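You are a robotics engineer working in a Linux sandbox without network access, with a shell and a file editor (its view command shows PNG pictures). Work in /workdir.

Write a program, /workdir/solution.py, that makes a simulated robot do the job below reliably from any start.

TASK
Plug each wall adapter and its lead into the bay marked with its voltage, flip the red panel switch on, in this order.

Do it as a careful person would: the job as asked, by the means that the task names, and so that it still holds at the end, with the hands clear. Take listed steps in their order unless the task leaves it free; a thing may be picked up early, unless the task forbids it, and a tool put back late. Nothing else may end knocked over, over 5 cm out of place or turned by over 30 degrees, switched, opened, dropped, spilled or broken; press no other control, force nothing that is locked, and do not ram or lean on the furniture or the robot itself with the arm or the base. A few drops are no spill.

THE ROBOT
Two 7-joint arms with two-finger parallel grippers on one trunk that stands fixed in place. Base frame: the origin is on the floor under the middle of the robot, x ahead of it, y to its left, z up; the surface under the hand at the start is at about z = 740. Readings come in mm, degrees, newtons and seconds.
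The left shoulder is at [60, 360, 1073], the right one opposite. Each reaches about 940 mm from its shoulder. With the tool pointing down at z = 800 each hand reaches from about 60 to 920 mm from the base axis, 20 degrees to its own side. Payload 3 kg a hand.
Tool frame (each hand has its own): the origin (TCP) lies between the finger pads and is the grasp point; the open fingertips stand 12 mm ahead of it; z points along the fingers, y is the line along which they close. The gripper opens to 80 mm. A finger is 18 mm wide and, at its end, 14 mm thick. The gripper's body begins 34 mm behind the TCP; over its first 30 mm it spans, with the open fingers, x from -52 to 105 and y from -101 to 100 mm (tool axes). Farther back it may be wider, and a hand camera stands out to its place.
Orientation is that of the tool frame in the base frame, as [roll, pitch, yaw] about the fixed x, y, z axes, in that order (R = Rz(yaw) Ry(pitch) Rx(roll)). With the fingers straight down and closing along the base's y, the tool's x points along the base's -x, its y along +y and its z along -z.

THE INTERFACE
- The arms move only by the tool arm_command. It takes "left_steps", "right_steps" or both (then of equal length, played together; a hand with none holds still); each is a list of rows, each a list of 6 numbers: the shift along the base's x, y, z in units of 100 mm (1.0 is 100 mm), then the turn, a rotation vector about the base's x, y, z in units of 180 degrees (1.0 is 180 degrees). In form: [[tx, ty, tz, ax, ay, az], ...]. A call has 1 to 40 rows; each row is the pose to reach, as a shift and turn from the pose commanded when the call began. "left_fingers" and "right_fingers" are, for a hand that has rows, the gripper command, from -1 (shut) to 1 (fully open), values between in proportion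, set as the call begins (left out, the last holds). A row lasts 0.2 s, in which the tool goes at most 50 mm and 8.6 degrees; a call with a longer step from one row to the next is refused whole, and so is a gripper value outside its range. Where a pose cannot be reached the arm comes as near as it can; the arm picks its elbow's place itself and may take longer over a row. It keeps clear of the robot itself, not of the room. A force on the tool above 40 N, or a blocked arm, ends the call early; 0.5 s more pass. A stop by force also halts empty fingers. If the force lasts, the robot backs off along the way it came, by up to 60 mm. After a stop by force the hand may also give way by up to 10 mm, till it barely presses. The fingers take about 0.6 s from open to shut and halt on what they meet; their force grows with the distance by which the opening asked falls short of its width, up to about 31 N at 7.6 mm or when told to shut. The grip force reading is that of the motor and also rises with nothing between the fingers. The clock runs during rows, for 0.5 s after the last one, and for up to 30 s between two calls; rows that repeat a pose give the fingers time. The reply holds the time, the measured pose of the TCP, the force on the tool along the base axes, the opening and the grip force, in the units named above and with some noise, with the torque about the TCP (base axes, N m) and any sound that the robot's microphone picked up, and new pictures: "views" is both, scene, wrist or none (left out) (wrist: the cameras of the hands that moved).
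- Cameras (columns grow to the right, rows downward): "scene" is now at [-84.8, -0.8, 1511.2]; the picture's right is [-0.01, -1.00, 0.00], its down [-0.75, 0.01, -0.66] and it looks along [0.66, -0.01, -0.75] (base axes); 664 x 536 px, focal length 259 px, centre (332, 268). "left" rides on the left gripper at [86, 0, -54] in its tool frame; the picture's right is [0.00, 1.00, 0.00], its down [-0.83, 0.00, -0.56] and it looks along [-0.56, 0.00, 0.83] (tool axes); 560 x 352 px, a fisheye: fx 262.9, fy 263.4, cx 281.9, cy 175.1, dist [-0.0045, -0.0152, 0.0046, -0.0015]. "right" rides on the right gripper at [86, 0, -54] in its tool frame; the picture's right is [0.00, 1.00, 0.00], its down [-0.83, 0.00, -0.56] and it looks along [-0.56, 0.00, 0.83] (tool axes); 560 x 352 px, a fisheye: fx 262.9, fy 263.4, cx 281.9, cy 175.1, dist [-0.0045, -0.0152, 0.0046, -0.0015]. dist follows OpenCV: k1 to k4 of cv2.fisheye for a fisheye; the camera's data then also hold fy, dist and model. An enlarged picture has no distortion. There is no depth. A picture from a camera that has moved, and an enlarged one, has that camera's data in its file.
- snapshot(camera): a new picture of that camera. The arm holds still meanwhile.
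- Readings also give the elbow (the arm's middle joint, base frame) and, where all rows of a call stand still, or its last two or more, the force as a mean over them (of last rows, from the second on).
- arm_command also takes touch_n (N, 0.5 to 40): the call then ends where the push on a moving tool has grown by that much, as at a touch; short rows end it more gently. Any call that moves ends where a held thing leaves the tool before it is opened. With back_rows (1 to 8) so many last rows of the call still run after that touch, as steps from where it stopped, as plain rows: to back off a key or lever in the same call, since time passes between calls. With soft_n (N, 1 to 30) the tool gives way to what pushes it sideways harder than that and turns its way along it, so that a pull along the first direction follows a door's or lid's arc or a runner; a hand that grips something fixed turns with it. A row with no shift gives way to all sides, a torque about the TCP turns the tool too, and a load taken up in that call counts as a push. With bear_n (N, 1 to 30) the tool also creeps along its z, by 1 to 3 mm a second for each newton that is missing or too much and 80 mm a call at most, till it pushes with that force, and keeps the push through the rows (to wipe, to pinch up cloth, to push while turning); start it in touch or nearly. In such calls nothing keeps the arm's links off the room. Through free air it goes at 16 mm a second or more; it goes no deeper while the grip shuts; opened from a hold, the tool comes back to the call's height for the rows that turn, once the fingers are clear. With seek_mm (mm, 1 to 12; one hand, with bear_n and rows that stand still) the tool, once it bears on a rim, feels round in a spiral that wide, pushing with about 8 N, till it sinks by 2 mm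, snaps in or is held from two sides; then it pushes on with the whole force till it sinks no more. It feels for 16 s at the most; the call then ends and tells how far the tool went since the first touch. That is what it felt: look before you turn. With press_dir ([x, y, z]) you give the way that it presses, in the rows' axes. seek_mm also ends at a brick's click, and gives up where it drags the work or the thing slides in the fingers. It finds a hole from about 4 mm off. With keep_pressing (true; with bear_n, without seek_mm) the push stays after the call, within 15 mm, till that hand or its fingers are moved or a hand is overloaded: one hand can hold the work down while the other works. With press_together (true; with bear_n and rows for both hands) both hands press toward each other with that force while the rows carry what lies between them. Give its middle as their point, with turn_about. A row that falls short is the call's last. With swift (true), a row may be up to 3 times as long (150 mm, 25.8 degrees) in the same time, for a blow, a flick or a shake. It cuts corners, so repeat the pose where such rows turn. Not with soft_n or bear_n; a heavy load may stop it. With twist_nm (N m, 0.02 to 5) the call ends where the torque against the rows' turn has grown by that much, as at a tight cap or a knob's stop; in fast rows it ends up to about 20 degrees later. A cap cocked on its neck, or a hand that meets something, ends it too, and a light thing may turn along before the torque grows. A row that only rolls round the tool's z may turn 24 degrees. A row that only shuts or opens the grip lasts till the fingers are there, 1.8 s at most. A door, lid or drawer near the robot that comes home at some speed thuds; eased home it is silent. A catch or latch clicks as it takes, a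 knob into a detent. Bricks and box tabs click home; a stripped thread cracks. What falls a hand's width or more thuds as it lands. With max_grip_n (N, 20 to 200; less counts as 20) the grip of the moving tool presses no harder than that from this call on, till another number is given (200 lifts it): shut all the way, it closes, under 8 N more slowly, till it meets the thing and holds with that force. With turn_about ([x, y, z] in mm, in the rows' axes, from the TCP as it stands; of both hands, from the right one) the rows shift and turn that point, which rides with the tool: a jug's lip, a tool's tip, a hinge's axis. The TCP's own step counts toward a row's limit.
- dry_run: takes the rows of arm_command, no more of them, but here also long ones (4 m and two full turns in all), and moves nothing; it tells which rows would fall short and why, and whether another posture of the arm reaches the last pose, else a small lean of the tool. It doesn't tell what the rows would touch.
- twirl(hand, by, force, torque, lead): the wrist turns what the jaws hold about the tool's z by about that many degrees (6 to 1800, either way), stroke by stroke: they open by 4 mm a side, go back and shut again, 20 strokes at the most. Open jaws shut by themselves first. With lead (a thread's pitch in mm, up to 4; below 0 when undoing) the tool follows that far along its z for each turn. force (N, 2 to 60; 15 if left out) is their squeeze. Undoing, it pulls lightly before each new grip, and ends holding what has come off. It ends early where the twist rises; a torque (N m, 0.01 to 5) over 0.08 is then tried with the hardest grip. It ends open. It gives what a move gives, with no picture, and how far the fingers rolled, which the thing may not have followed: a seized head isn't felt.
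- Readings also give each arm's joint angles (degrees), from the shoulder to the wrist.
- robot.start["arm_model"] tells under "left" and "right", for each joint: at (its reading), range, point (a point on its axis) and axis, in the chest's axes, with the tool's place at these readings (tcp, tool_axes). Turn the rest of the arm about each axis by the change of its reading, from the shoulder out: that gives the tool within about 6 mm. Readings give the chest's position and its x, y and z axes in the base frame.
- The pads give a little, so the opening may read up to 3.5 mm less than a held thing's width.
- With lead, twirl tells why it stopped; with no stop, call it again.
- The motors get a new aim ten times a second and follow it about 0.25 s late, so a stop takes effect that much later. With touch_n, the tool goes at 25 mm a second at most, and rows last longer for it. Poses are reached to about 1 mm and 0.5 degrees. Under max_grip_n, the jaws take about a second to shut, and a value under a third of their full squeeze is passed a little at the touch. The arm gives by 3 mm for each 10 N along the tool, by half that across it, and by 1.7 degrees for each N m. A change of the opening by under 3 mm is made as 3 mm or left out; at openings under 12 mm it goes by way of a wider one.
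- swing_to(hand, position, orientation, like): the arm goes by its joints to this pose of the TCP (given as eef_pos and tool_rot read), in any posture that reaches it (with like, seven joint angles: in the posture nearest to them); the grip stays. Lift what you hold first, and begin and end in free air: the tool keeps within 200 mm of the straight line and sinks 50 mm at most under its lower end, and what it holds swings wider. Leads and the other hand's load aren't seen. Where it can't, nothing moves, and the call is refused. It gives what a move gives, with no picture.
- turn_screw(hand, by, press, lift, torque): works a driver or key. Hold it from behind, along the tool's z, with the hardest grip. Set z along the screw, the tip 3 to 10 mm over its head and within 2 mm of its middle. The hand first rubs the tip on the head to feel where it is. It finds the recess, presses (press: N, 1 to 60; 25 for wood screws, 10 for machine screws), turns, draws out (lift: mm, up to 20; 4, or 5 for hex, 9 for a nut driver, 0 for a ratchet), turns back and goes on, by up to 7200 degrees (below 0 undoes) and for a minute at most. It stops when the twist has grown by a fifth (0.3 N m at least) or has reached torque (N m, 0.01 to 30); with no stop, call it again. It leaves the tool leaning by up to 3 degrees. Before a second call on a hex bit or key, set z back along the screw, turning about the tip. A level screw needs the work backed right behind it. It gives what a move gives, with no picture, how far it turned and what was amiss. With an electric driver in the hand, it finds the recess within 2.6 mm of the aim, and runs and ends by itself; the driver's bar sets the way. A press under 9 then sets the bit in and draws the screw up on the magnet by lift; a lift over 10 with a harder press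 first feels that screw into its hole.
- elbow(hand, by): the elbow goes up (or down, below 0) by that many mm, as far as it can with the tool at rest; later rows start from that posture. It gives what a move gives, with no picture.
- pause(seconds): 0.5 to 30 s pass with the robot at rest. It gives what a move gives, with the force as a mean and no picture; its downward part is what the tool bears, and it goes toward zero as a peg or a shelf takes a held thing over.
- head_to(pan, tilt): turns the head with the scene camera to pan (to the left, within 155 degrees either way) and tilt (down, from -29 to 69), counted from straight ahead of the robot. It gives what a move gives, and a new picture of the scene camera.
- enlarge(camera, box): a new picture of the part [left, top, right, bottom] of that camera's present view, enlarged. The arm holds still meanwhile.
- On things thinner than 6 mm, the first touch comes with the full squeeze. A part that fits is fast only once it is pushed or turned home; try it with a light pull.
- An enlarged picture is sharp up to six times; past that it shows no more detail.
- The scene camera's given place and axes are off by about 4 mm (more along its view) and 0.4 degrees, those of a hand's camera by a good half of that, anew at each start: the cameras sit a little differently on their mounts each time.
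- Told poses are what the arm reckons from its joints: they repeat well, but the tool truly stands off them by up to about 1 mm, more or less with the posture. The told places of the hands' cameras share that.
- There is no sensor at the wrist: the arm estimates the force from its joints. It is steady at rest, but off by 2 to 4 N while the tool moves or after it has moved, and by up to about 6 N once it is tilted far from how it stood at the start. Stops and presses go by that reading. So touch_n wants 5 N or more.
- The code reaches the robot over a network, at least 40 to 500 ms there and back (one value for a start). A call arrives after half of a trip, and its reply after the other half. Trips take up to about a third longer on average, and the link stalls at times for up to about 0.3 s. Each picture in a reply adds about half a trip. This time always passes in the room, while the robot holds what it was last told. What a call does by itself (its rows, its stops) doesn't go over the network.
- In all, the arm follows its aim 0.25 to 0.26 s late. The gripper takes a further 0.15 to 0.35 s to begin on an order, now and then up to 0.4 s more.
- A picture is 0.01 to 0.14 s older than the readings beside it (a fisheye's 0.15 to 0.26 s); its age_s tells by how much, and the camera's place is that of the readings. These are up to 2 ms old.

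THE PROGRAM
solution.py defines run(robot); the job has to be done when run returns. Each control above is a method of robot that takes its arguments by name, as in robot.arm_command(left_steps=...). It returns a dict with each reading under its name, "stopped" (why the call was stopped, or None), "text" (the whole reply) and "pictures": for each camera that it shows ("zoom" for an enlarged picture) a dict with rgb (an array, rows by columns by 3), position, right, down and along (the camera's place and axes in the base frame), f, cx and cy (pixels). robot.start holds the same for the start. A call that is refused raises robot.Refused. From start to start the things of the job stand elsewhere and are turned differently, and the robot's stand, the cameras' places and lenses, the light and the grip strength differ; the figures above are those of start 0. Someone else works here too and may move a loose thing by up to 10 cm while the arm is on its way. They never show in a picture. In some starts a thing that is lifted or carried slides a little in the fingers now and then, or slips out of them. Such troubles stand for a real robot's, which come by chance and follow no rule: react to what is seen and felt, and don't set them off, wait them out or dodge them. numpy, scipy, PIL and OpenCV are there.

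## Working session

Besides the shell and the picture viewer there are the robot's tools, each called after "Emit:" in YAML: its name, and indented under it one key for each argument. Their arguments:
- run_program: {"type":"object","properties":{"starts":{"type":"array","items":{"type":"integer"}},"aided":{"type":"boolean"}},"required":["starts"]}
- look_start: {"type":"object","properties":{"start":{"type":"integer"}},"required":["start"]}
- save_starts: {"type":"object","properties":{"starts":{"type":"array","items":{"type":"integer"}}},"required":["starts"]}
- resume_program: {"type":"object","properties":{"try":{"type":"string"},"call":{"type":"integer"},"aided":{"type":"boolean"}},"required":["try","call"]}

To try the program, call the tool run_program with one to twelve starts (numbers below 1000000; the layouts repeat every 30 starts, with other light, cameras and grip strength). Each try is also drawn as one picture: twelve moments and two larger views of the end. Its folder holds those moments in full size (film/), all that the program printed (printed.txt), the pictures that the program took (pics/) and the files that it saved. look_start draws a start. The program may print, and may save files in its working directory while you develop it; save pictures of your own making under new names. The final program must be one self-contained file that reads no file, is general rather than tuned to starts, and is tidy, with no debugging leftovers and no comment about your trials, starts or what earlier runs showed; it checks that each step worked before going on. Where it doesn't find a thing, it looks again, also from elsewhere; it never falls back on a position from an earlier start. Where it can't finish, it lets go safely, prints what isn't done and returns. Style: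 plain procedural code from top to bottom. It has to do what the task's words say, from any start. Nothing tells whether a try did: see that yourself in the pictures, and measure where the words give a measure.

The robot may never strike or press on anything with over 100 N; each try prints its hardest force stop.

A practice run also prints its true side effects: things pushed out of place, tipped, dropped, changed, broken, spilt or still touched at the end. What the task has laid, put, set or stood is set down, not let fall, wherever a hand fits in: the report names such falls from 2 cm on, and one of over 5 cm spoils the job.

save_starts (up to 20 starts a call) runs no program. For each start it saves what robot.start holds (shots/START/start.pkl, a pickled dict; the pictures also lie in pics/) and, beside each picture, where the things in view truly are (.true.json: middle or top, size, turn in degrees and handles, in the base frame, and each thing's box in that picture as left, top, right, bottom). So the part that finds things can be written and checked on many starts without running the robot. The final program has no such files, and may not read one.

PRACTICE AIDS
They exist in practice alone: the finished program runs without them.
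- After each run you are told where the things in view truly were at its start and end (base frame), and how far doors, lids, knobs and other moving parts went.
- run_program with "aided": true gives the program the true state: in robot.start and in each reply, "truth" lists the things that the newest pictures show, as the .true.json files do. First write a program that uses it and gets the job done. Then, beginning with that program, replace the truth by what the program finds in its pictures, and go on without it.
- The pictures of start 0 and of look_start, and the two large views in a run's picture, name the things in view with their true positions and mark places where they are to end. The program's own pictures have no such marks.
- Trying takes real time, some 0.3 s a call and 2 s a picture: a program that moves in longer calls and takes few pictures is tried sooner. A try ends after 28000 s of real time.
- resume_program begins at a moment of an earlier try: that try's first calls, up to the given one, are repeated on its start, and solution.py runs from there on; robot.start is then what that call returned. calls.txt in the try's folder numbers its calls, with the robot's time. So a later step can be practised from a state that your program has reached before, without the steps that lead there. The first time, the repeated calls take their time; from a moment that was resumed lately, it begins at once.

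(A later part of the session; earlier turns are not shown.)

View /workdir/dev/m.png

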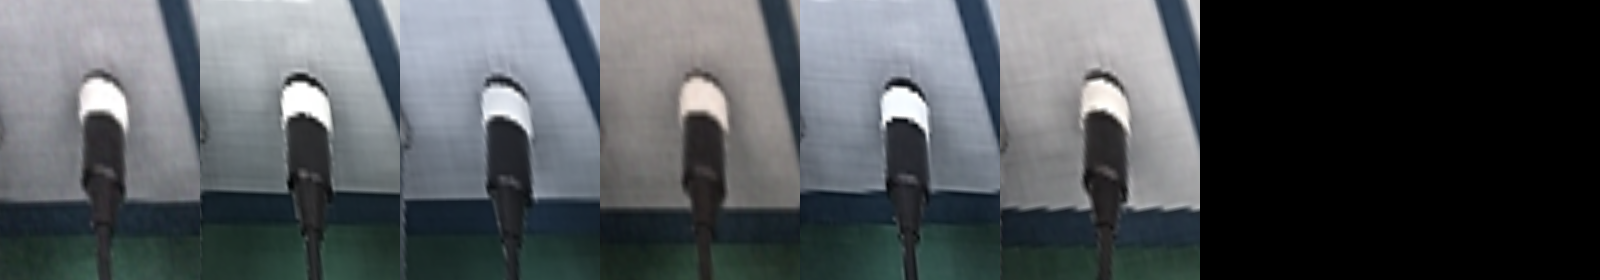

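```bash
cd /workdir && wc -l src/*.py && cat mk.sh && cat src/a_see.py
```

```text
  415 src/a_see.py
  190 src/b_plan.py
  501 src/c_act.py
  103 src/d_dbg.py
 1209 total
#!/bin/sh
cd /workdir/src && cat a_see.py b_plan.py c_act.py > ../dev/prog.py && cat ../dev/prog.py ${1-d_dbg.py} > ../solution.py && python3 -c "import ast;ast.parse(open('/workdir/solution.py').read())"
"""Plug each wall adapter and its lead into the bay of its voltage, then flip the red switch on.

Everything is planned in the panel's frame: x points into its face (0 on the face), y to the
left (0 at the switch), z is the height over the floor. Poses are 4 x 4 matrices, in mm.
A thing's own x points along its pins. A hand's own x points to its camera and its fingers
along -z. Bays are numbered from the switch, and a thing is known by its key:
(kind, number of the bay whose marking it bears).
"""
import collections
import itertools
import math

import cv2
import numpy as np
from numpy.linalg import inv, norm
from scipy.optimize import least_squares, minimize
from scipy.spatial.transform import Rotation

TABLE = 740.0
HANDS = ("left", "right")

# The panel
BAYS = 94.0 + 112.0 * np.arange(5)
HOLE_Z = TABLE + 40.0
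HOLES = np.array([[0.0, bay + y, HOLE_Z] for bay in BAYS for y in (28.5, 9.5, -33.0)])
PIVOT_Z = TABLE + 62.0

# The things, measured from their middles
KEYS = [(kind, bay) for kind in ("adapter", "plug") for bay in range(len(BAYS))]
LYING_Z = {"adapter": TABLE + 14.0, "plug": TABLE + 5.6, "lead": TABLE + 1.6}
TIP = {"adapter": 49.5, "plug": 22.5}
HOME_X = {"adapter": -30.5, "plug": -13.0}
HOME_Y = {"adapter": 19.0, "plug": -33.0}

# Classes of pixels: 0 to 4 are the colours of the bays' markings
BLACK, MAT = 5, 6


# ---------------------------------------------------------------- geometry

def pose(x=0.0, y=0.0, z=0.0, yaw=0.0, lean=0.0):
    T = np.eye(4)
    T[:3, :3] = Rotation.from_euler("ZY", [yaw, -lean], degrees=True).as_matrix()
    T[:3, 3] = x, y, z
    return T


def nudge(v):
    """The pose of a shift (mm) and a rotation vector (degrees), or many such."""
    v = np.array(v, float)
    T = np.zeros(v.shape[:-1] + (4, 4))
    T[..., :3, :3] = Rotation.from_rotvec(v[..., 3:], degrees=True).as_matrix()
    T[..., :3, 3] = v[..., :3]
    T[..., 3, 3] = 1
    return T


def nudges(ways, *values):
    """Every combination of the values for three of the six ways to move."""
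    v = np.zeros((math.prod(map(len, values)), 6))
    v[:, ways] = grid(*values)
    return v


def apply(T, points):
    """The points as placed by a pose, or by each of many poses."""
    shift = T[:3, 3] if T.ndim == 2 else T[:, None, :3, 3]
    return np.asarray(points, float) @ T[..., :3, :3].swapaxes(-1, -2) + shift


def yaw_of(T):
    return math.degrees(math.atan2(-T[0, 1], T[1, 1]))


def apart(A, B):
    """Distance and angle between two poses."""
    return norm(A[:3, 3] - B[:3, 3]), math.degrees(Rotation.from_matrix(A[:3, :3] @ B[:3, :3].T).magnitude())


def grid(xs, ys, zs):
    return np.stack(np.meshgrid(xs, ys, zs, indexing="ij"), -1).reshape(-1, 3).astype(float)


def home(key):
    kind, bay = key
    return pose(HOME_X[kind], BAYS[bay] + HOME_Y[kind], HOLE_Z)


# ---------------------------------------------------------------- cameras

def camera(picture, frame=np.eye(4), mount=np.zeros(6)):
    """A picture with its camera's pose in the given frame, corrected for the mount's error."""
    T = np.eye(4)
    T[:3] = np.array([picture[name] for name in ("right", "down", "along", "position")], float).T
    return dict(picture, T=inv(frame) @ T @ nudge(mount), rgb=np.asarray(picture["rgb"], np.float32))


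def project(cam, points):
    x, y, z = np.moveaxis((points - cam["T"][:3, 3]) @ cam["T"][:3, :3], -1, 0)
    if cam.get("model") == "fisheye":
        r = np.hypot(x, y) + 1e-9
        t = np.minimum(np.arctan2(r, z), 1.5)
        scale = t * np.polyval([*cam["dist"][::-1], 1.0], t * t) / r
    else:
        scale = 1.0 / np.maximum(z, 1e-3)
    return np.stack([cam["cx"] + cam["f"] * x * scale, cam["cy"] + cam.get("fy", cam["f"]) * y * scale], -1)


def in_view(cam, points):
    pixels = project(cam, points)
    return ((pixels > 2) & (pixels < np.array(cam["rgb"].shape[1::-1]) - 2)).all(-1)


def sample(cam, image, points):
    """The image's values where the points show (0 outside of it)."""
    pixels = np.clip(project(cam, points) - 0.5, -9, 9999).astype(np.float32).reshape(-1, 1, 2)
    parts = [cv2.remap(image, pixels[i:i + 30000], None, cv2.INTER_LINEAR) for i in range(0, len(pixels), 30000)]
    return np.concatenate(parts).reshape(points.shape[:-1] + image.shape[2:])


def median_colour(cams, points):
    return np.median(np.concatenate([sample(c, c["rgb"], points)[in_view(c, points)] for c in cams]), 0) + 10


# ---------------------------------------------------------------- finding the panel

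def match_panel(cam, xs, ys, yaws):
    """The score and the pose, among those given, at which the bay plates and their dark frame fit best."""
    bright = grid([0], (BAYS[:, None] + [-46, -15, 46]).ravel(), TABLE + np.array([18, 52, 76]))
    gaps = grid([0], np.r_[BAYS + 56, 36, 22, -25], TABLE + np.array([18, 35, 52, 76, 100]))
    rims = grid([0], (BAYS[:, None] + [-30, 30]).ravel(), TABLE + np.array([7, 120]))
    points = np.r_[bright, gaps, rims]
    wanted = np.arange(len(points)) < len(bright)
    light = np.log(cam["rgb"].max(2) + 20)
    best = (-1.0, np.eye(4))
    for yaw in yaws:
        poses = nudge(nudges([0, 1, 5], xs, ys, [yaw]))
        values = sample(cam, light, apply(poses, points))
        seen = values > 2.9
        count = seen.sum(1, keepdims=True) + 1e-6
        a = seen * (values - (values * seen).sum(1, keepdims=True) / count)
        b = seen * (wanted - (wanted * seen).sum(1, keepdims=True) / count)
        score = (a * b).sum(1) / np.sqrt(((a * a).sum(1) + 1) * (b * b).sum(1) + 1e-6)
        score *= count[:, 0] > 0.7 * count.max()
        best = max(best, (score.max(), poses[score.argmax()]), key=lambda found: found[0])
    return best


def find_holes(cam):
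    """The socket holes that show near their expected places, each with the pixel of its middle."""
    found = []
    steps = np.arange(-40, 41) * 0.25
    patch = grid([0], steps, steps)
    for hole in HOLES:
        sight = hole - cam["T"][:3, 3]
        if not in_view(cam, hole + patch).all() or sight[0] < 0.4 * norm(sight):
            continue
        grey = sample(cam, cam["rgb"], hole + patch).mean(1)
        spots = cv2.GaussianBlur(grey.reshape(81, 81), (0, 0), 5).ravel()
        middle = patch[np.where(np.abs(patch).max(1) < 5.5, spots, 999).argmin()]
        for _ in range(3):
            near = norm(patch - middle, axis=1) < 4.8
            low, high = np.percentile(grey[near], [5, 85])
            weight = near * np.clip((0.8 * high + 0.2 * low - grey) / (0.6 * (high - low) + 1e-3), 0, 1) + 1e-9
            middle = weight @ patch / weight.sum()
        if low < 0.6 * high and 4.5 < math.sqrt(weight.sum() / math.pi) / 2 < 7.5:
            found.append((hole, project(cam, hole + middle)))
    return found


def calibrate(pictures, frame):
    """Fit the panel's frame and the camera's mount error to the holes. None if too few holes fit."""
    near = np.arange(-24, 25, 1.5)
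    cams = [camera(p, frame @ match_panel(camera(p, frame), near, near, [0])[1]) for p in pictures]
    told = [camera(p, frame) for p in pictures]

    def corrected(v):
        return [dict(cam, T=inv(pose(v[0], v[1], 0, v[2])) @ cam["T"] @ nudge(v[3:])) for cam in told]

    def errors(v):
        parts = [v[3:6] / [2, 2, 3.5], v[6:] / 0.25]
        for cam, found in zip(corrected(v), sightings):
            holes, pixels = map(np.array, zip(*found))
            mm_per_pixel = norm(holes - cam["T"][:3, 3], axis=1, keepdims=True) / cam["f"]
            parts.append(((project(cam, holes) - pixels) * mm_per_pixel / 0.3).ravel())
        return np.concatenate(parts)

    v = np.zeros(9)
    for loss in ("soft_l1", "cauchy"):
        sightings = [find_holes(cam) for cam in cams]
        if min(map(len, sightings)) < 4:
            return None
        v = least_squares(errors, v, loss=loss).x
        cams = corrected(v)
    if np.mean(np.abs(errors(v)[6:]) < 2.5) < 0.85:
        return None
    mat = median_colour(cams, grid(np.arange(-250, -10, 6), np.arange(0, 600, 6), [TABLE]))
    return {"frame": frame @ pose(v[0], v[1], 0, v[2]), "mount": v[3:], "mat": mat}


# ---------------------------------------------------------------- finding the things

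def tint(rgb, mat):
    """Colour without brightness, as against the mat's: this takes out a camera's colour cast."""
    ratio = rgb / mat
    return ratio / ratio.mean(-1, keepdims=True)


def read_palette(cams, mat):
    """Tints from full to washed out: of each bay's voltage marking, of neutral (the plates) and of the mat."""
    marks = [grid([0], bay + np.arange(-48, 49, 2), TABLE + np.arange(83, 114, 2)) for bay in BAYS]
    plates = grid([0], (BAYS[:, None] + [-46, -15, 46]).ravel(), TABLE + np.arange(18, 76, 2))
    neutral = tint(median_colour(cams, plates), mat)
    colours = np.array([tint(median_colour(cams, mark), mat) for mark in marks])
    return np.array([[*(neutral + full * (colours - neutral)), neutral, np.ones(3)]
                     for full in (1.0, 0.75, 0.55, 0.4)], np.float32)


def classify(cam, mat, palette):
    """Give each pixel its brightness over the mat near it, and how far it is of each colour, black or mat."""
    rgb = cv2.GaussianBlur(cam["rgb"], (0, 0), 0.7) + 10
    tints = tint(rgb, mat).astype(np.float32)[..., None, :]
    cost = np.min([((tints - shades) ** 2).sum(-1) for shades in palette], 0) / 0.09 ** 2
    level = np.log((rgb / mat).max(2)).astype(np.float32)
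    on_mat = (cost[..., MAT] < 1.0).astype(np.float32)
    usual = np.median(level[on_mat > 0]) if on_mat.any() else 0.0
    wide = (int(0.3 * cam["f"]) | 1,) * 2
    level -= (cv2.blur(on_mat * level, wide) + 0.03 * usual) / (cv2.blur(on_mat, wide) + 0.03)
    colourless = norm(palette[0, :BLACK] - palette[0, BLACK], axis=1) < 0.2
    cost[..., :BLACK] += (np.minimum(level[..., None] - np.where(colourless, 0.6, 0.25), 0) / 0.2) ** 2
    cost[..., BLACK] += (np.maximum(level + 0.05, 0) / 0.15) ** 2
    cost[..., BLACK] *= np.clip(1.4 + level, 0.1, 1)
    cost[..., MAT] += (np.maximum(np.abs(level) - 0.35, 0) / 0.2) ** 2
    weight = np.exp(-0.5 * (cost - cost.min(-1, keepdims=True))).astype(np.float32)
    classes = np.ascontiguousarray(np.moveaxis(weight / weight.sum(-1, keepdims=True), -1, 0))
    return dict(cam, level=level, classes=classes)


def likeness(cam, key, poses):
    """How much the picture looks like this thing at each of the poses, from 0 to 1."""
    kind, bay = key
    colour, black = cam["classes"][bay], cam["classes"][BLACK]

    def read(image, *parts):
        return sample(cam, image, apply(poses, np.concatenate(parts)))

    def border(out):
        return (grid(np.arange(-28, 23, 6), [-17 - out, 17 + out], [14]),
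                grid([24 + out, -32 - out], np.arange(-14, 15, 4), [14]))

    if kind == "adapter":
        label = read(colour, *border(-2), grid([19, 0, -3, -11], [-10, 0, 10], [14])).mean(-1)
        step = read(cam["level"], *border(-1.7)) - read(cam["level"], *border(1.7))
        return label * (0.2 + 0.8 * np.clip(step / 0.5, 0, 1).mean(-1))
    band = read(colour, grid([3.5, 5.5, 7.5], [-3.5, 0, 3.5], [3])).mean(-1)
    body = read(black, grid([-2, -6, -10], [-3, 0, 3], [2]), grid([-14, -17, -20], [0], [1])).mean(-1)
    flanks = grid(np.arange(-20, 13, 4), [-9, 9], [0])
    return band * body * (1 - 0.6 * read(black, flanks).mean(-1)) * (1 - 0.4 * read(colour, flanks).mean(-1))


def best_place(cam, key, T, ways, reach, turn):
    """The likeliest pose within `reach` mm and `turn` degrees of T, by two shifts and a turn, and its likeness."""
    while True:
        shifts = np.linspace(-reach, reach, 9 if reach < 15 else 15)
        v = nudges(ways, shifts, shifts, np.linspace(-turn, turn, max(3, int(turn / 8)) * 2 + 1))
        poses = T @ nudge(v)
        score = likeness(cam, key, poses)
        best = (score - 1e-3 * norm(v[:, :3], axis=1) - 2e-4 * norm(v[:, 3:], axis=1)).argmax()
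        T = poses[best]
        if reach < 3:
            return score[best], T
        reach, turn = reach / 3, min(turn / 2, 10)


def outline(kind, eye):
    """Points on a thing's sharp edges as seen from `eye` (in its own frame), and their outward normals."""
    if kind == "adapter":
        sides = [(grid(np.arange(-30, 23, 2), [s * 16.9], [14]), [0, s, 0]) for s in (-1, 1)]
        ends = [(grid([-4 + s * 28.1], np.arange(-14, 15, 2), [14]), [s, 0, 0]) for s in (-1, 1)]
        parts, roll = sides + ends, np.eye(4)
    else:
        arc = np.radians(np.arange(-55, 56, 10))
        ring = np.stack([0 * arc, np.sin(arc), np.cos(arc)], 1)
        parts = [(ring * (5.2 if s * eye[0] > 0 else 5.8) + [5.5 + 4 * s, 0, 0], [s, 0, 0]) for s in (-1, 1)]
        for s in (-1, 1):
            parts += [(grid(np.arange(3, 8.1, 0.5), [s * 5.8], [0]), [0, s, 0]),
                      (grid(np.arange(-11, 0), [s * 5.15], [0]), [0, s, 0]),
                      (np.array([[x, s * (4.4 + 0.1 * x), 0] for x in range(-21, -13)]), [0, s, 0])]
        roll = nudge([0, 0, 0, math.degrees(math.atan2(-eye[1], eye[2])), 0, 0])
    points = np.concatenate([p for p, _ in parts])
    normals = np.concatenate([np.tile(n, (len(p), 1)) for p, n in parts])
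    return apply(roll, points), apply(roll, normals)


def fit_edges(cam, key, T, leeway, hidden=-99.0):
    """Move T till the thing's edges lie on the picture's; `leeway` is how far each of the six ways may go.

    Behind x = `hidden`, the fingers cover a plug's flanks.
    """
    kind, bay = key
    free = np.nonzero(leeway)[0]
    v = np.zeros(6)
    for span in (2.0, 1.6, 1.3, 1.3):
        now = T @ nudge(v)
        eye = apply(inv(now), cam["T"][:3, 3])
        points, normals = outline(kind, eye)
        across = apply(now, points[:, None] + normals[:, None] * np.linspace(-span, span, 14)[:, None])
        profile = sample(cam, cam["rgb"], across)
        outside = profile[:, -2:].mean(1)
        contrast = profile[:, :2].mean(1) - outside
        share = np.einsum("nsc,nc->ns", profile - outside[:, None], contrast) / ((contrast ** 2).sum(1) + 1)[:, None]
        offset = (np.clip(share, 0, 1).mean(1) - 0.5) * 2 * span * 14 / 13
        black, colour = (sample(cam, cam["classes"][c], across[:, [0, -1]]) for c in (BLACK, bay))
        own = np.where(points[:, :1] < 1, black, colour) if kind == "plug" else colour
        good = (own[:, 0] > 0.4) & (norm(contrast, axis=1) > 12) & in_view(cam, across).all(1)
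        if kind == "plug":
            good &= (own[:, 1] < 0.5) & ((points[:, 0] > hidden) | (np.abs(points[:, 1]) < 3.6))
        else:
            good &= contrast.sum(1) > 0
        if good.sum() < 16:
            return None
        points, normals = points[good], normals[good]
        edge = points + normals * offset[good, None]
        along = np.cross(normals, eye - points if kind == "plug" else [0, 0, 1])
        pixels = project(cam, apply(now, edge))
        tangent = project(cam, apply(now, edge + along / norm(along, axis=1, keepdims=True))) - pixels
        normal = tangent[:, ::-1] * [1, -1] / (tangent ** 2).sum(1, keepdims=True)

        def errors(moves):
            v[free] = moves
            misfit = ((project(cam, apply(T @ nudge(v), points)) - pixels) * normal).sum(1)
            return np.r_[misfit / 0.15, moves / np.array(leeway)[free]]

        v[free] = least_squares(errors, v[free], loss="soft_l1", max_nfev=12).x
    return T @ nudge(v)


def faces_forward(cam, key, T):
    """Tell an adapter's front from its back by the label's small print and its bar code."""
    def mean(image, rows):
        return sample(cam, image, apply(T, grid(rows, np.arange(-10, 11), [14]))).mean()

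    grey, colour = np.log(cam["rgb"].mean(2) + 10), cam["classes"][key[1]]
    return mean(grey, [-1.2]) - mean(grey, [-6.8]) + 0.3 * (mean(colour, [8, 12, 16]) - mean(colour, [-16, -20, -24])) > 0


def locate(cam, key, T, reach, turn, hidden=-99.0):
    """The level pose of a thing that is expected near T, or None if it isn't seen there."""
    score, T = best_place(cam, key, T, [0, 1, 5], reach, turn)
    T = fit_edges(cam, key, T, [3, 3, 0, 0, 0, min(turn, 6)], hidden) if score > 0.35 else None
    if T is not None and key[0] == "adapter" and not faces_forward(cam, key, T):
        return T @ pose(-8, yaw=180)
    return T


def search(cam, key, adapters):
    """Look over the whole mat for a lying thing, leaving out the labels of the adapters already found."""
    kind, bay = key
    xs, ys = np.arange(-400, -5, 2), np.arange(-130, 720, 2)
    spots = grid(xs, ys, [LYING_Z[kind] + (14 if kind == "adapter" else 3)])
    plan = sample(cam, cam["classes"][bay], spots)
    eye = cam["T"][:3, 3]
    for T in adapters:
        on_top = eye + (spots - eye) * (T[2, 3] + 14 - eye[2]) / (spots[:, 2:] - eye[2])
        plan[(np.abs(apply(inv(T), on_top)[:, :2] - [-4, 0]) < [33, 21]).all(1)] = 0
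    plan = plan.reshape(len(xs), len(ys))
    size = 6 if kind == "adapter" else 1.5
    blobs = cv2.GaussianBlur(plan, (0, 0), size) - cv2.GaussianBlur(plan, (0, 0), 3 * size)
    peaks = np.flatnonzero((blobs == cv2.dilate(blobs, np.ones((9, 9)))) & (blobs > 0.1))
    best = (0.0, None)
    for i in peaks[np.argsort(-blobs.ravel()[peaks])][:5 if kind == "adapter" else 12]:
        seed = pose(*spots[i, :2], LYING_Z[kind])
        score, T = best_place(cam, key, seed, [0, 1, 5], 12 if kind == "adapter" else 7, 180)
        around = apply(T, grid(*[np.linspace(-1.2, 1.2, 12) * TIP[kind]] * 2, [0]))
        score *= min(1.0, sample(cam, cam["classes"][MAT], around).mean() / 0.35)
        best = max(best, (score, T), key=lambda found: found[0])
    return best


def in_socket(cam, key):
    """The pose of a thing that sticks in its socket, all the way or not, or None."""
    T = locate(cam, key, home(key) @ pose(-3), 6, 6)
    if T is None:
        return None
    x, y, _ = T[:3, 3] - home(key)[:3, 3]
    return T if HOME_X[key[0]] + TIP[key[0]] > -x > -4 and abs(y) < 3 and abs(yaw_of(T)) < 10 else None


def edge_field(cam, blur):
    """Which way the picture's edges run at each pixel; faint ones count less."""
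    grey = cv2.GaussianBlur(np.log(cam["rgb"].max(2) + 25), (0, 0), blur)
    slope = np.dstack(np.gradient(grey)) * blur
    return slope / (norm(slope, axis=2, keepdims=True) + 0.04)


def follow_label(before, first, after, T):
    """A held adapter's pose near T at which its label shows as it did at `first` before, and the misfit."""
    label = grid(np.arange(-34, 27, 0.6), np.arange(-19, 19, 0.6), [14])
    pixel = norm(T[:3, 3] - after["T"][:3, 3]) / after["f"]
    v = None
    for blur in (1.0, 0.5, 0.2):
        was = sample(before, edge_field(before, blur / pixel), apply(first, label))
        strong = np.argsort(-norm(was, axis=1))[:3000:10 if v is None else 2]
        field = edge_field(after, blur / pixel)

        def misfit(moves):
            now = sample(after, field, apply(T @ nudge(np.insert(moves, [1, 2, 3], 0, -1)), label[strong]))
            return ((now - was[strong]) ** 2).sum(-1).mean(-1)

        if v is None:
            tries = grid(np.arange(-12, 13), np.arange(-10, 11, 2.5), np.arange(-24, 25, 4))
            v = tries[misfit(tries).argmin()]
        simplex = v + np.r_[np.zeros((1, 3)), np.diag([1, 2, 4]) * blur]
        v = minimize(misfit, v, method="Nelder-Mead", options={"initial_simplex": simplex, "xatol": 0.03}).x
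    return T @ nudge(np.insert(v, [1, 2, 3], 0)), misfit(v)
```

```bash
cd /workdir && cat src/b_plan.py
```

```text
def trace_lead(cam, plug):
    """Follow the lead from a lying plug: poses along it that point back to the plug, and how clear each is."""
    step, bends = 5.0, np.radians(np.arange(-12, 13, 3))
    paths = np.array([[[*apply(plug, [-TIP["plug"], 0, 0])[:2], math.radians(yaw_of(plug)), 0.0]]])
    totals = np.zeros(1)
    for _ in range(40):
        paths, bend = np.repeat(paths, len(bends), 0), np.tile(bends, len(paths))
        heading = paths[:, -1, 2] + bend
        c, s = np.cos(heading), np.sin(heading)
        spot = np.stack([paths[:, -1, 0] - step * c, paths[:, -1, 1] - step * s, 0 * c + LYING_Z["lead"]], 1)
        left, middle, right = (sample(cam, cam["level"], spot + off * np.stack([-s, c, 0 * c], 1)) for off in (3.5, 0, -3.5))
        clear = np.clip((np.minimum(left, right) - middle) / 0.5, 0, 1)
        totals = np.repeat(totals, len(bends)) + clear + 0.3 * (middle < -0.4) - 4 * bend ** 2
        paths = np.concatenate([paths, np.c_[spot[:, :2], heading, clear][:, None]], 1)
        order = np.argsort(-totals)
        _, first = np.unique(np.round(paths[order, -1, :3] * [2, 2, 15]), axis=0, return_index=True)
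        keep = order[np.sort(first)[:150]]
        paths, totals = paths[keep], totals[keep]
    return [(pose(x, y, LYING_Z["lead"], math.degrees(heading)), clear) for x, y, heading, clear in paths[0]]


# ---------------------------------------------------------------- planning

# Grips, best first: how far behind the thing's middle the TCP goes, and how far the hand leans
GRIPS = {"adapter": [(back, lean) for lean in (30, 38, 46) for back in (10, 17, 3, 23)],
         "plug": [(back, lean) for lean in (25, 33, 41) for back in (5.5, 3, 8)],
         "lead": [(0, 0), (4, 12), (5, 25)]}
OPENING = {"adapter": 53.0, "plug": 18.0, "lead": 14.0}
WIDTH = {"adapter": 41.8, "plug": 9.7}
TIPS_Z = {"adapter": TABLE + 3.5, "plug": TABLE + 1.1, "lead": TABLE + 0.9}
LANE_X = -150.0

# What stands fixed, as boxes (x from, x to, y from, y to, top): panel, switch, the things beside the mat
FIXED = [(0, 250, -40, 610, TABLE + 124), (-38, 0, -7, 7, TABLE + 70),
         (-600, 300, -900, -135, TABLE + 70), (-600, 300, 725, 1500, TABLE + 40)]
# The things as such boxes, in their own frames
SHAPE = {"adapter": [(-35, 30, -19, 19, 14), (-49, 49, -11, 11, 4)], "plug": [(-22, 22, -6, 6, 6)]}


def hand_points(opening):
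    """Points on the underside of a hand: fingers, body and camera."""
    def pair(ys):
        return np.r_[opening / 2 + np.array(ys), -opening / 2 - np.array(ys)]

    across = np.arange(-100, 101, 8)
    return np.concatenate([
        grid([-9, 0, 9], pair([0, 7, 14]), [-12, -3, 6]), grid([-10, 0, 10], pair([0, 10, 20]), [14]),
        grid([-10, 0, 10], pair([0, 13, 25]), [21]), grid([-22, -11, 0, 11, 22], across, [34]),
        grid([-27, 27], across, [45]), grid([-32, 32], across, [60, 80, 100]),
        grid([-52, -40], [-18, 0, 18], [47, 65, 83]),
        *(grid([x], [-14, 0, 14], [z]) for x, z in ((97, 49), (85, 55), (74, 61), (104, 60), (111, 70), (50, 78)))])


HAND_POINTS = {kind: hand_points(opening) for kind, opening in OPENING.items()}
BODY_POINTS = {"plug": grid(np.arange(-22, 23, 4), [-6, 6], [-5.5]),
               "adapter": np.r_[grid(np.linspace(-36, 30, 12), np.linspace(-21, 21, 7), [-14]),
                                grid([-49, -42, 40, 49], [-12, 0, 12], [-4])]}


def gap(points, boxes):
    """The least distance from the points to boxes that reach down to the table."""
    boxes = np.array(boxes, float)[:, None]
    x = np.maximum(boxes[..., 0] - points[:, 0], points[:, 0] - boxes[..., 1])
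    y = np.maximum(boxes[..., 2] - points[:, 1], points[:, 1] - boxes[..., 3])
    return norm(np.maximum([x, y, points[:, 2] - boxes[..., 4]], 0), axis=0).min()


def is_lying(T):
    return T[2, 3] < HOLE_Z - 10


def touched(points, things, but, margin):
    """The keys of the lying things that the points come too near to, with "fixed" for all that can't give way."""
    hit = {"fixed"} if gap(points, FIXED) < 3 else set()
    for key, T in things.items():
        if key != but and gap(apply(inv(T), points), SHAPE[key[0]]) < (margin if is_lying(T) else max(margin, 4)):
            hit.add(key if is_lying(T) else "fixed")
    return hit


def grip_of(kind, back, lean):
    """The hand's pose in the frame of the thing that it holds."""
    drop = 12 * math.cos(math.radians(lean)) + 9 * math.sin(math.radians(lean))
    return pose(-back, 0, TIPS_Z[kind] + drop - LYING_Z[kind], 0, lean)


def possible_grips(key, T, things, margin=0.5):
    """The grips on a thing at T that nothing fixed prevents, each with the lying things that are in its way."""
    for choice in GRIPS[key[0]]:
        grip = grip_of(key[0], *choice)
        hit = touched(apply(T @ grip, HAND_POINTS[key[0]]), things, key, margin)
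        if "fixed" not in hit:
            yield grip, hit


def easiest_grip(key, things):
    return min(possible_grips(key, things[key], things), key=lambda option: len(option[1]), default=(None, None))


def must_move_first(key, things):
    """The lying things that have to make way before this one can go into its socket."""
    kind, bay = key
    first = set()
    if is_lying(things[key]):
        for T in (home(key), home(key) @ pose(-TIP[kind] - HOME_X[kind] - 6)):
            first |= touched(apply(T, BODY_POINTS[kind]), things, key, 5)
            first |= touched(apply(T @ grip_of(kind, *GRIPS[kind][0]), HAND_POINTS[kind]), things, key, 0.5)
    if kind == "adapter":
        for other, T in things.items():
            turns = (-45, 0, 45) if other == ("plug", bay) else (-12, 12)
            if other != key and is_lying(T) and abs(T[1, 3] - home(key)[1, 3]) < 135:
                if not all(any(possible_grips(other, T @ pose(yaw=turn), {key: home(key)}, 8)) for turn in turns):
                    first.add(other)
    return first - {"fixed"}


def first_step(key, world, chain=()):
    """What to take hold of first in order to get this thing moving, and how many steps that takes in all."""
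    grip, hit = easiest_grip(key, world["things"])
    tries = world["tries"]
    options = []
    if grip is not None and not hit:
        options.append((1 + tries[key], key))
    for other in (hit or set()) - set(chain):
        steps, step = first_step(other, world, chain + (key,))
        options.append((steps + len(hit), step))
    if key[0] == "plug" and is_lying(world["things"][key]):
        options.append((2.5 + tries["lead", key[1]], ("lead", key[1])))
    return min(options, default=(math.inf, key))


def next_job(world):
    """What to take next and whether it goes into its socket (else it makes way), or None if nothing can be done."""
    things = world["things"]
    jobs = []
    for bay in range(len(BAYS)):
        key = next((key for key in (("adapter", bay), ("plug", bay)) if key not in world["plugged"]), None)
        if key not in things:
            continue
        first = must_move_first(key, things)
        buried = [other for other, T in things.items() if other[1] != bay and other not in first
                  and is_lying(T) and -230 < T[0, 3] and abs(T[1, 3] - BAYS[bay]) < 50]
        for other in first or [key]:
            steps, step = first_step(other, world)
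            cost = steps + len(first) + (3 + 0.8 * len(buried)) * (key[0] == "adapter") - 1.5 * (bay == world["bay"])
            if steps < 7:
                jobs.append((cost, bay, step, step == key and not first))
    if not jobs:
        return None
    _, world["bay"], key, goes_in = min(jobs)
    return key, goes_in


def black_share(cams, points):
    """The share of these points of the table that lie under leads or other things."""
    cam = max(cams, key=lambda cam: in_view(cam, points).sum())
    return sample(cam, cam["classes"][BLACK], points).mean()


def footprint(kind, T, xs, ys):
    """Points of the table, to both sides of a thing's axis."""
    return apply(T, grid(xs, np.r_[ys, -np.array(ys)], [TABLE + 2 - LYING_Z[kind]]))


def free_spot(world, key, grip):
    """A place on the mat where the thing is in nobody's way and can be taken again."""
    kind, bay = key
    others = {other: T for other, T in world["things"].items() if other != key}
    hands = [np.zeros((1, 3))]
    for other, T in others.items():
        its_grip = easiest_grip(other, others)[0] if is_lying(T) else None
        if its_grip is not None:
            hands.append(apply(T @ its_grip, HAND_POINTS[other[0]]))
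    hands = np.concatenate(hands)
    spots = grid(LANE_X - np.arange(0, 121, 10), np.arange(-30, 640, 6), [LYING_Z[kind]])
    cost = norm(spots[:, :2] - [LANE_X, world["things"][key][1, 3]], axis=1)
    cost += 50 * (bay != world["bay"]) * (np.abs(spots[:, 1] - BAYS[world["bay"]]) < 60) * (spots[:, 0] > -250)
    options = []
    for i in np.argsort(cost):
        T = pose(*spots[i])
        if (touched(apply(T, BODY_POINTS[kind]), others, key, 15) or gap(apply(inv(T), hands), SHAPE[kind]) < 3
                or touched(apply(T @ grip, HAND_POINTS[kind]), others, key, 3)):
            continue
        under = footprint(kind, T, np.arange(-TIP[kind], TIP[kind], 3), np.arange(1, OPENING[kind] / 2 + 16, 2))
        options.append((cost[i] + 300 * black_share(world["survey"], under), T))
        if len(options) == 60:
            break
    return min(options, key=lambda option: option[0])[1] if options else None
```

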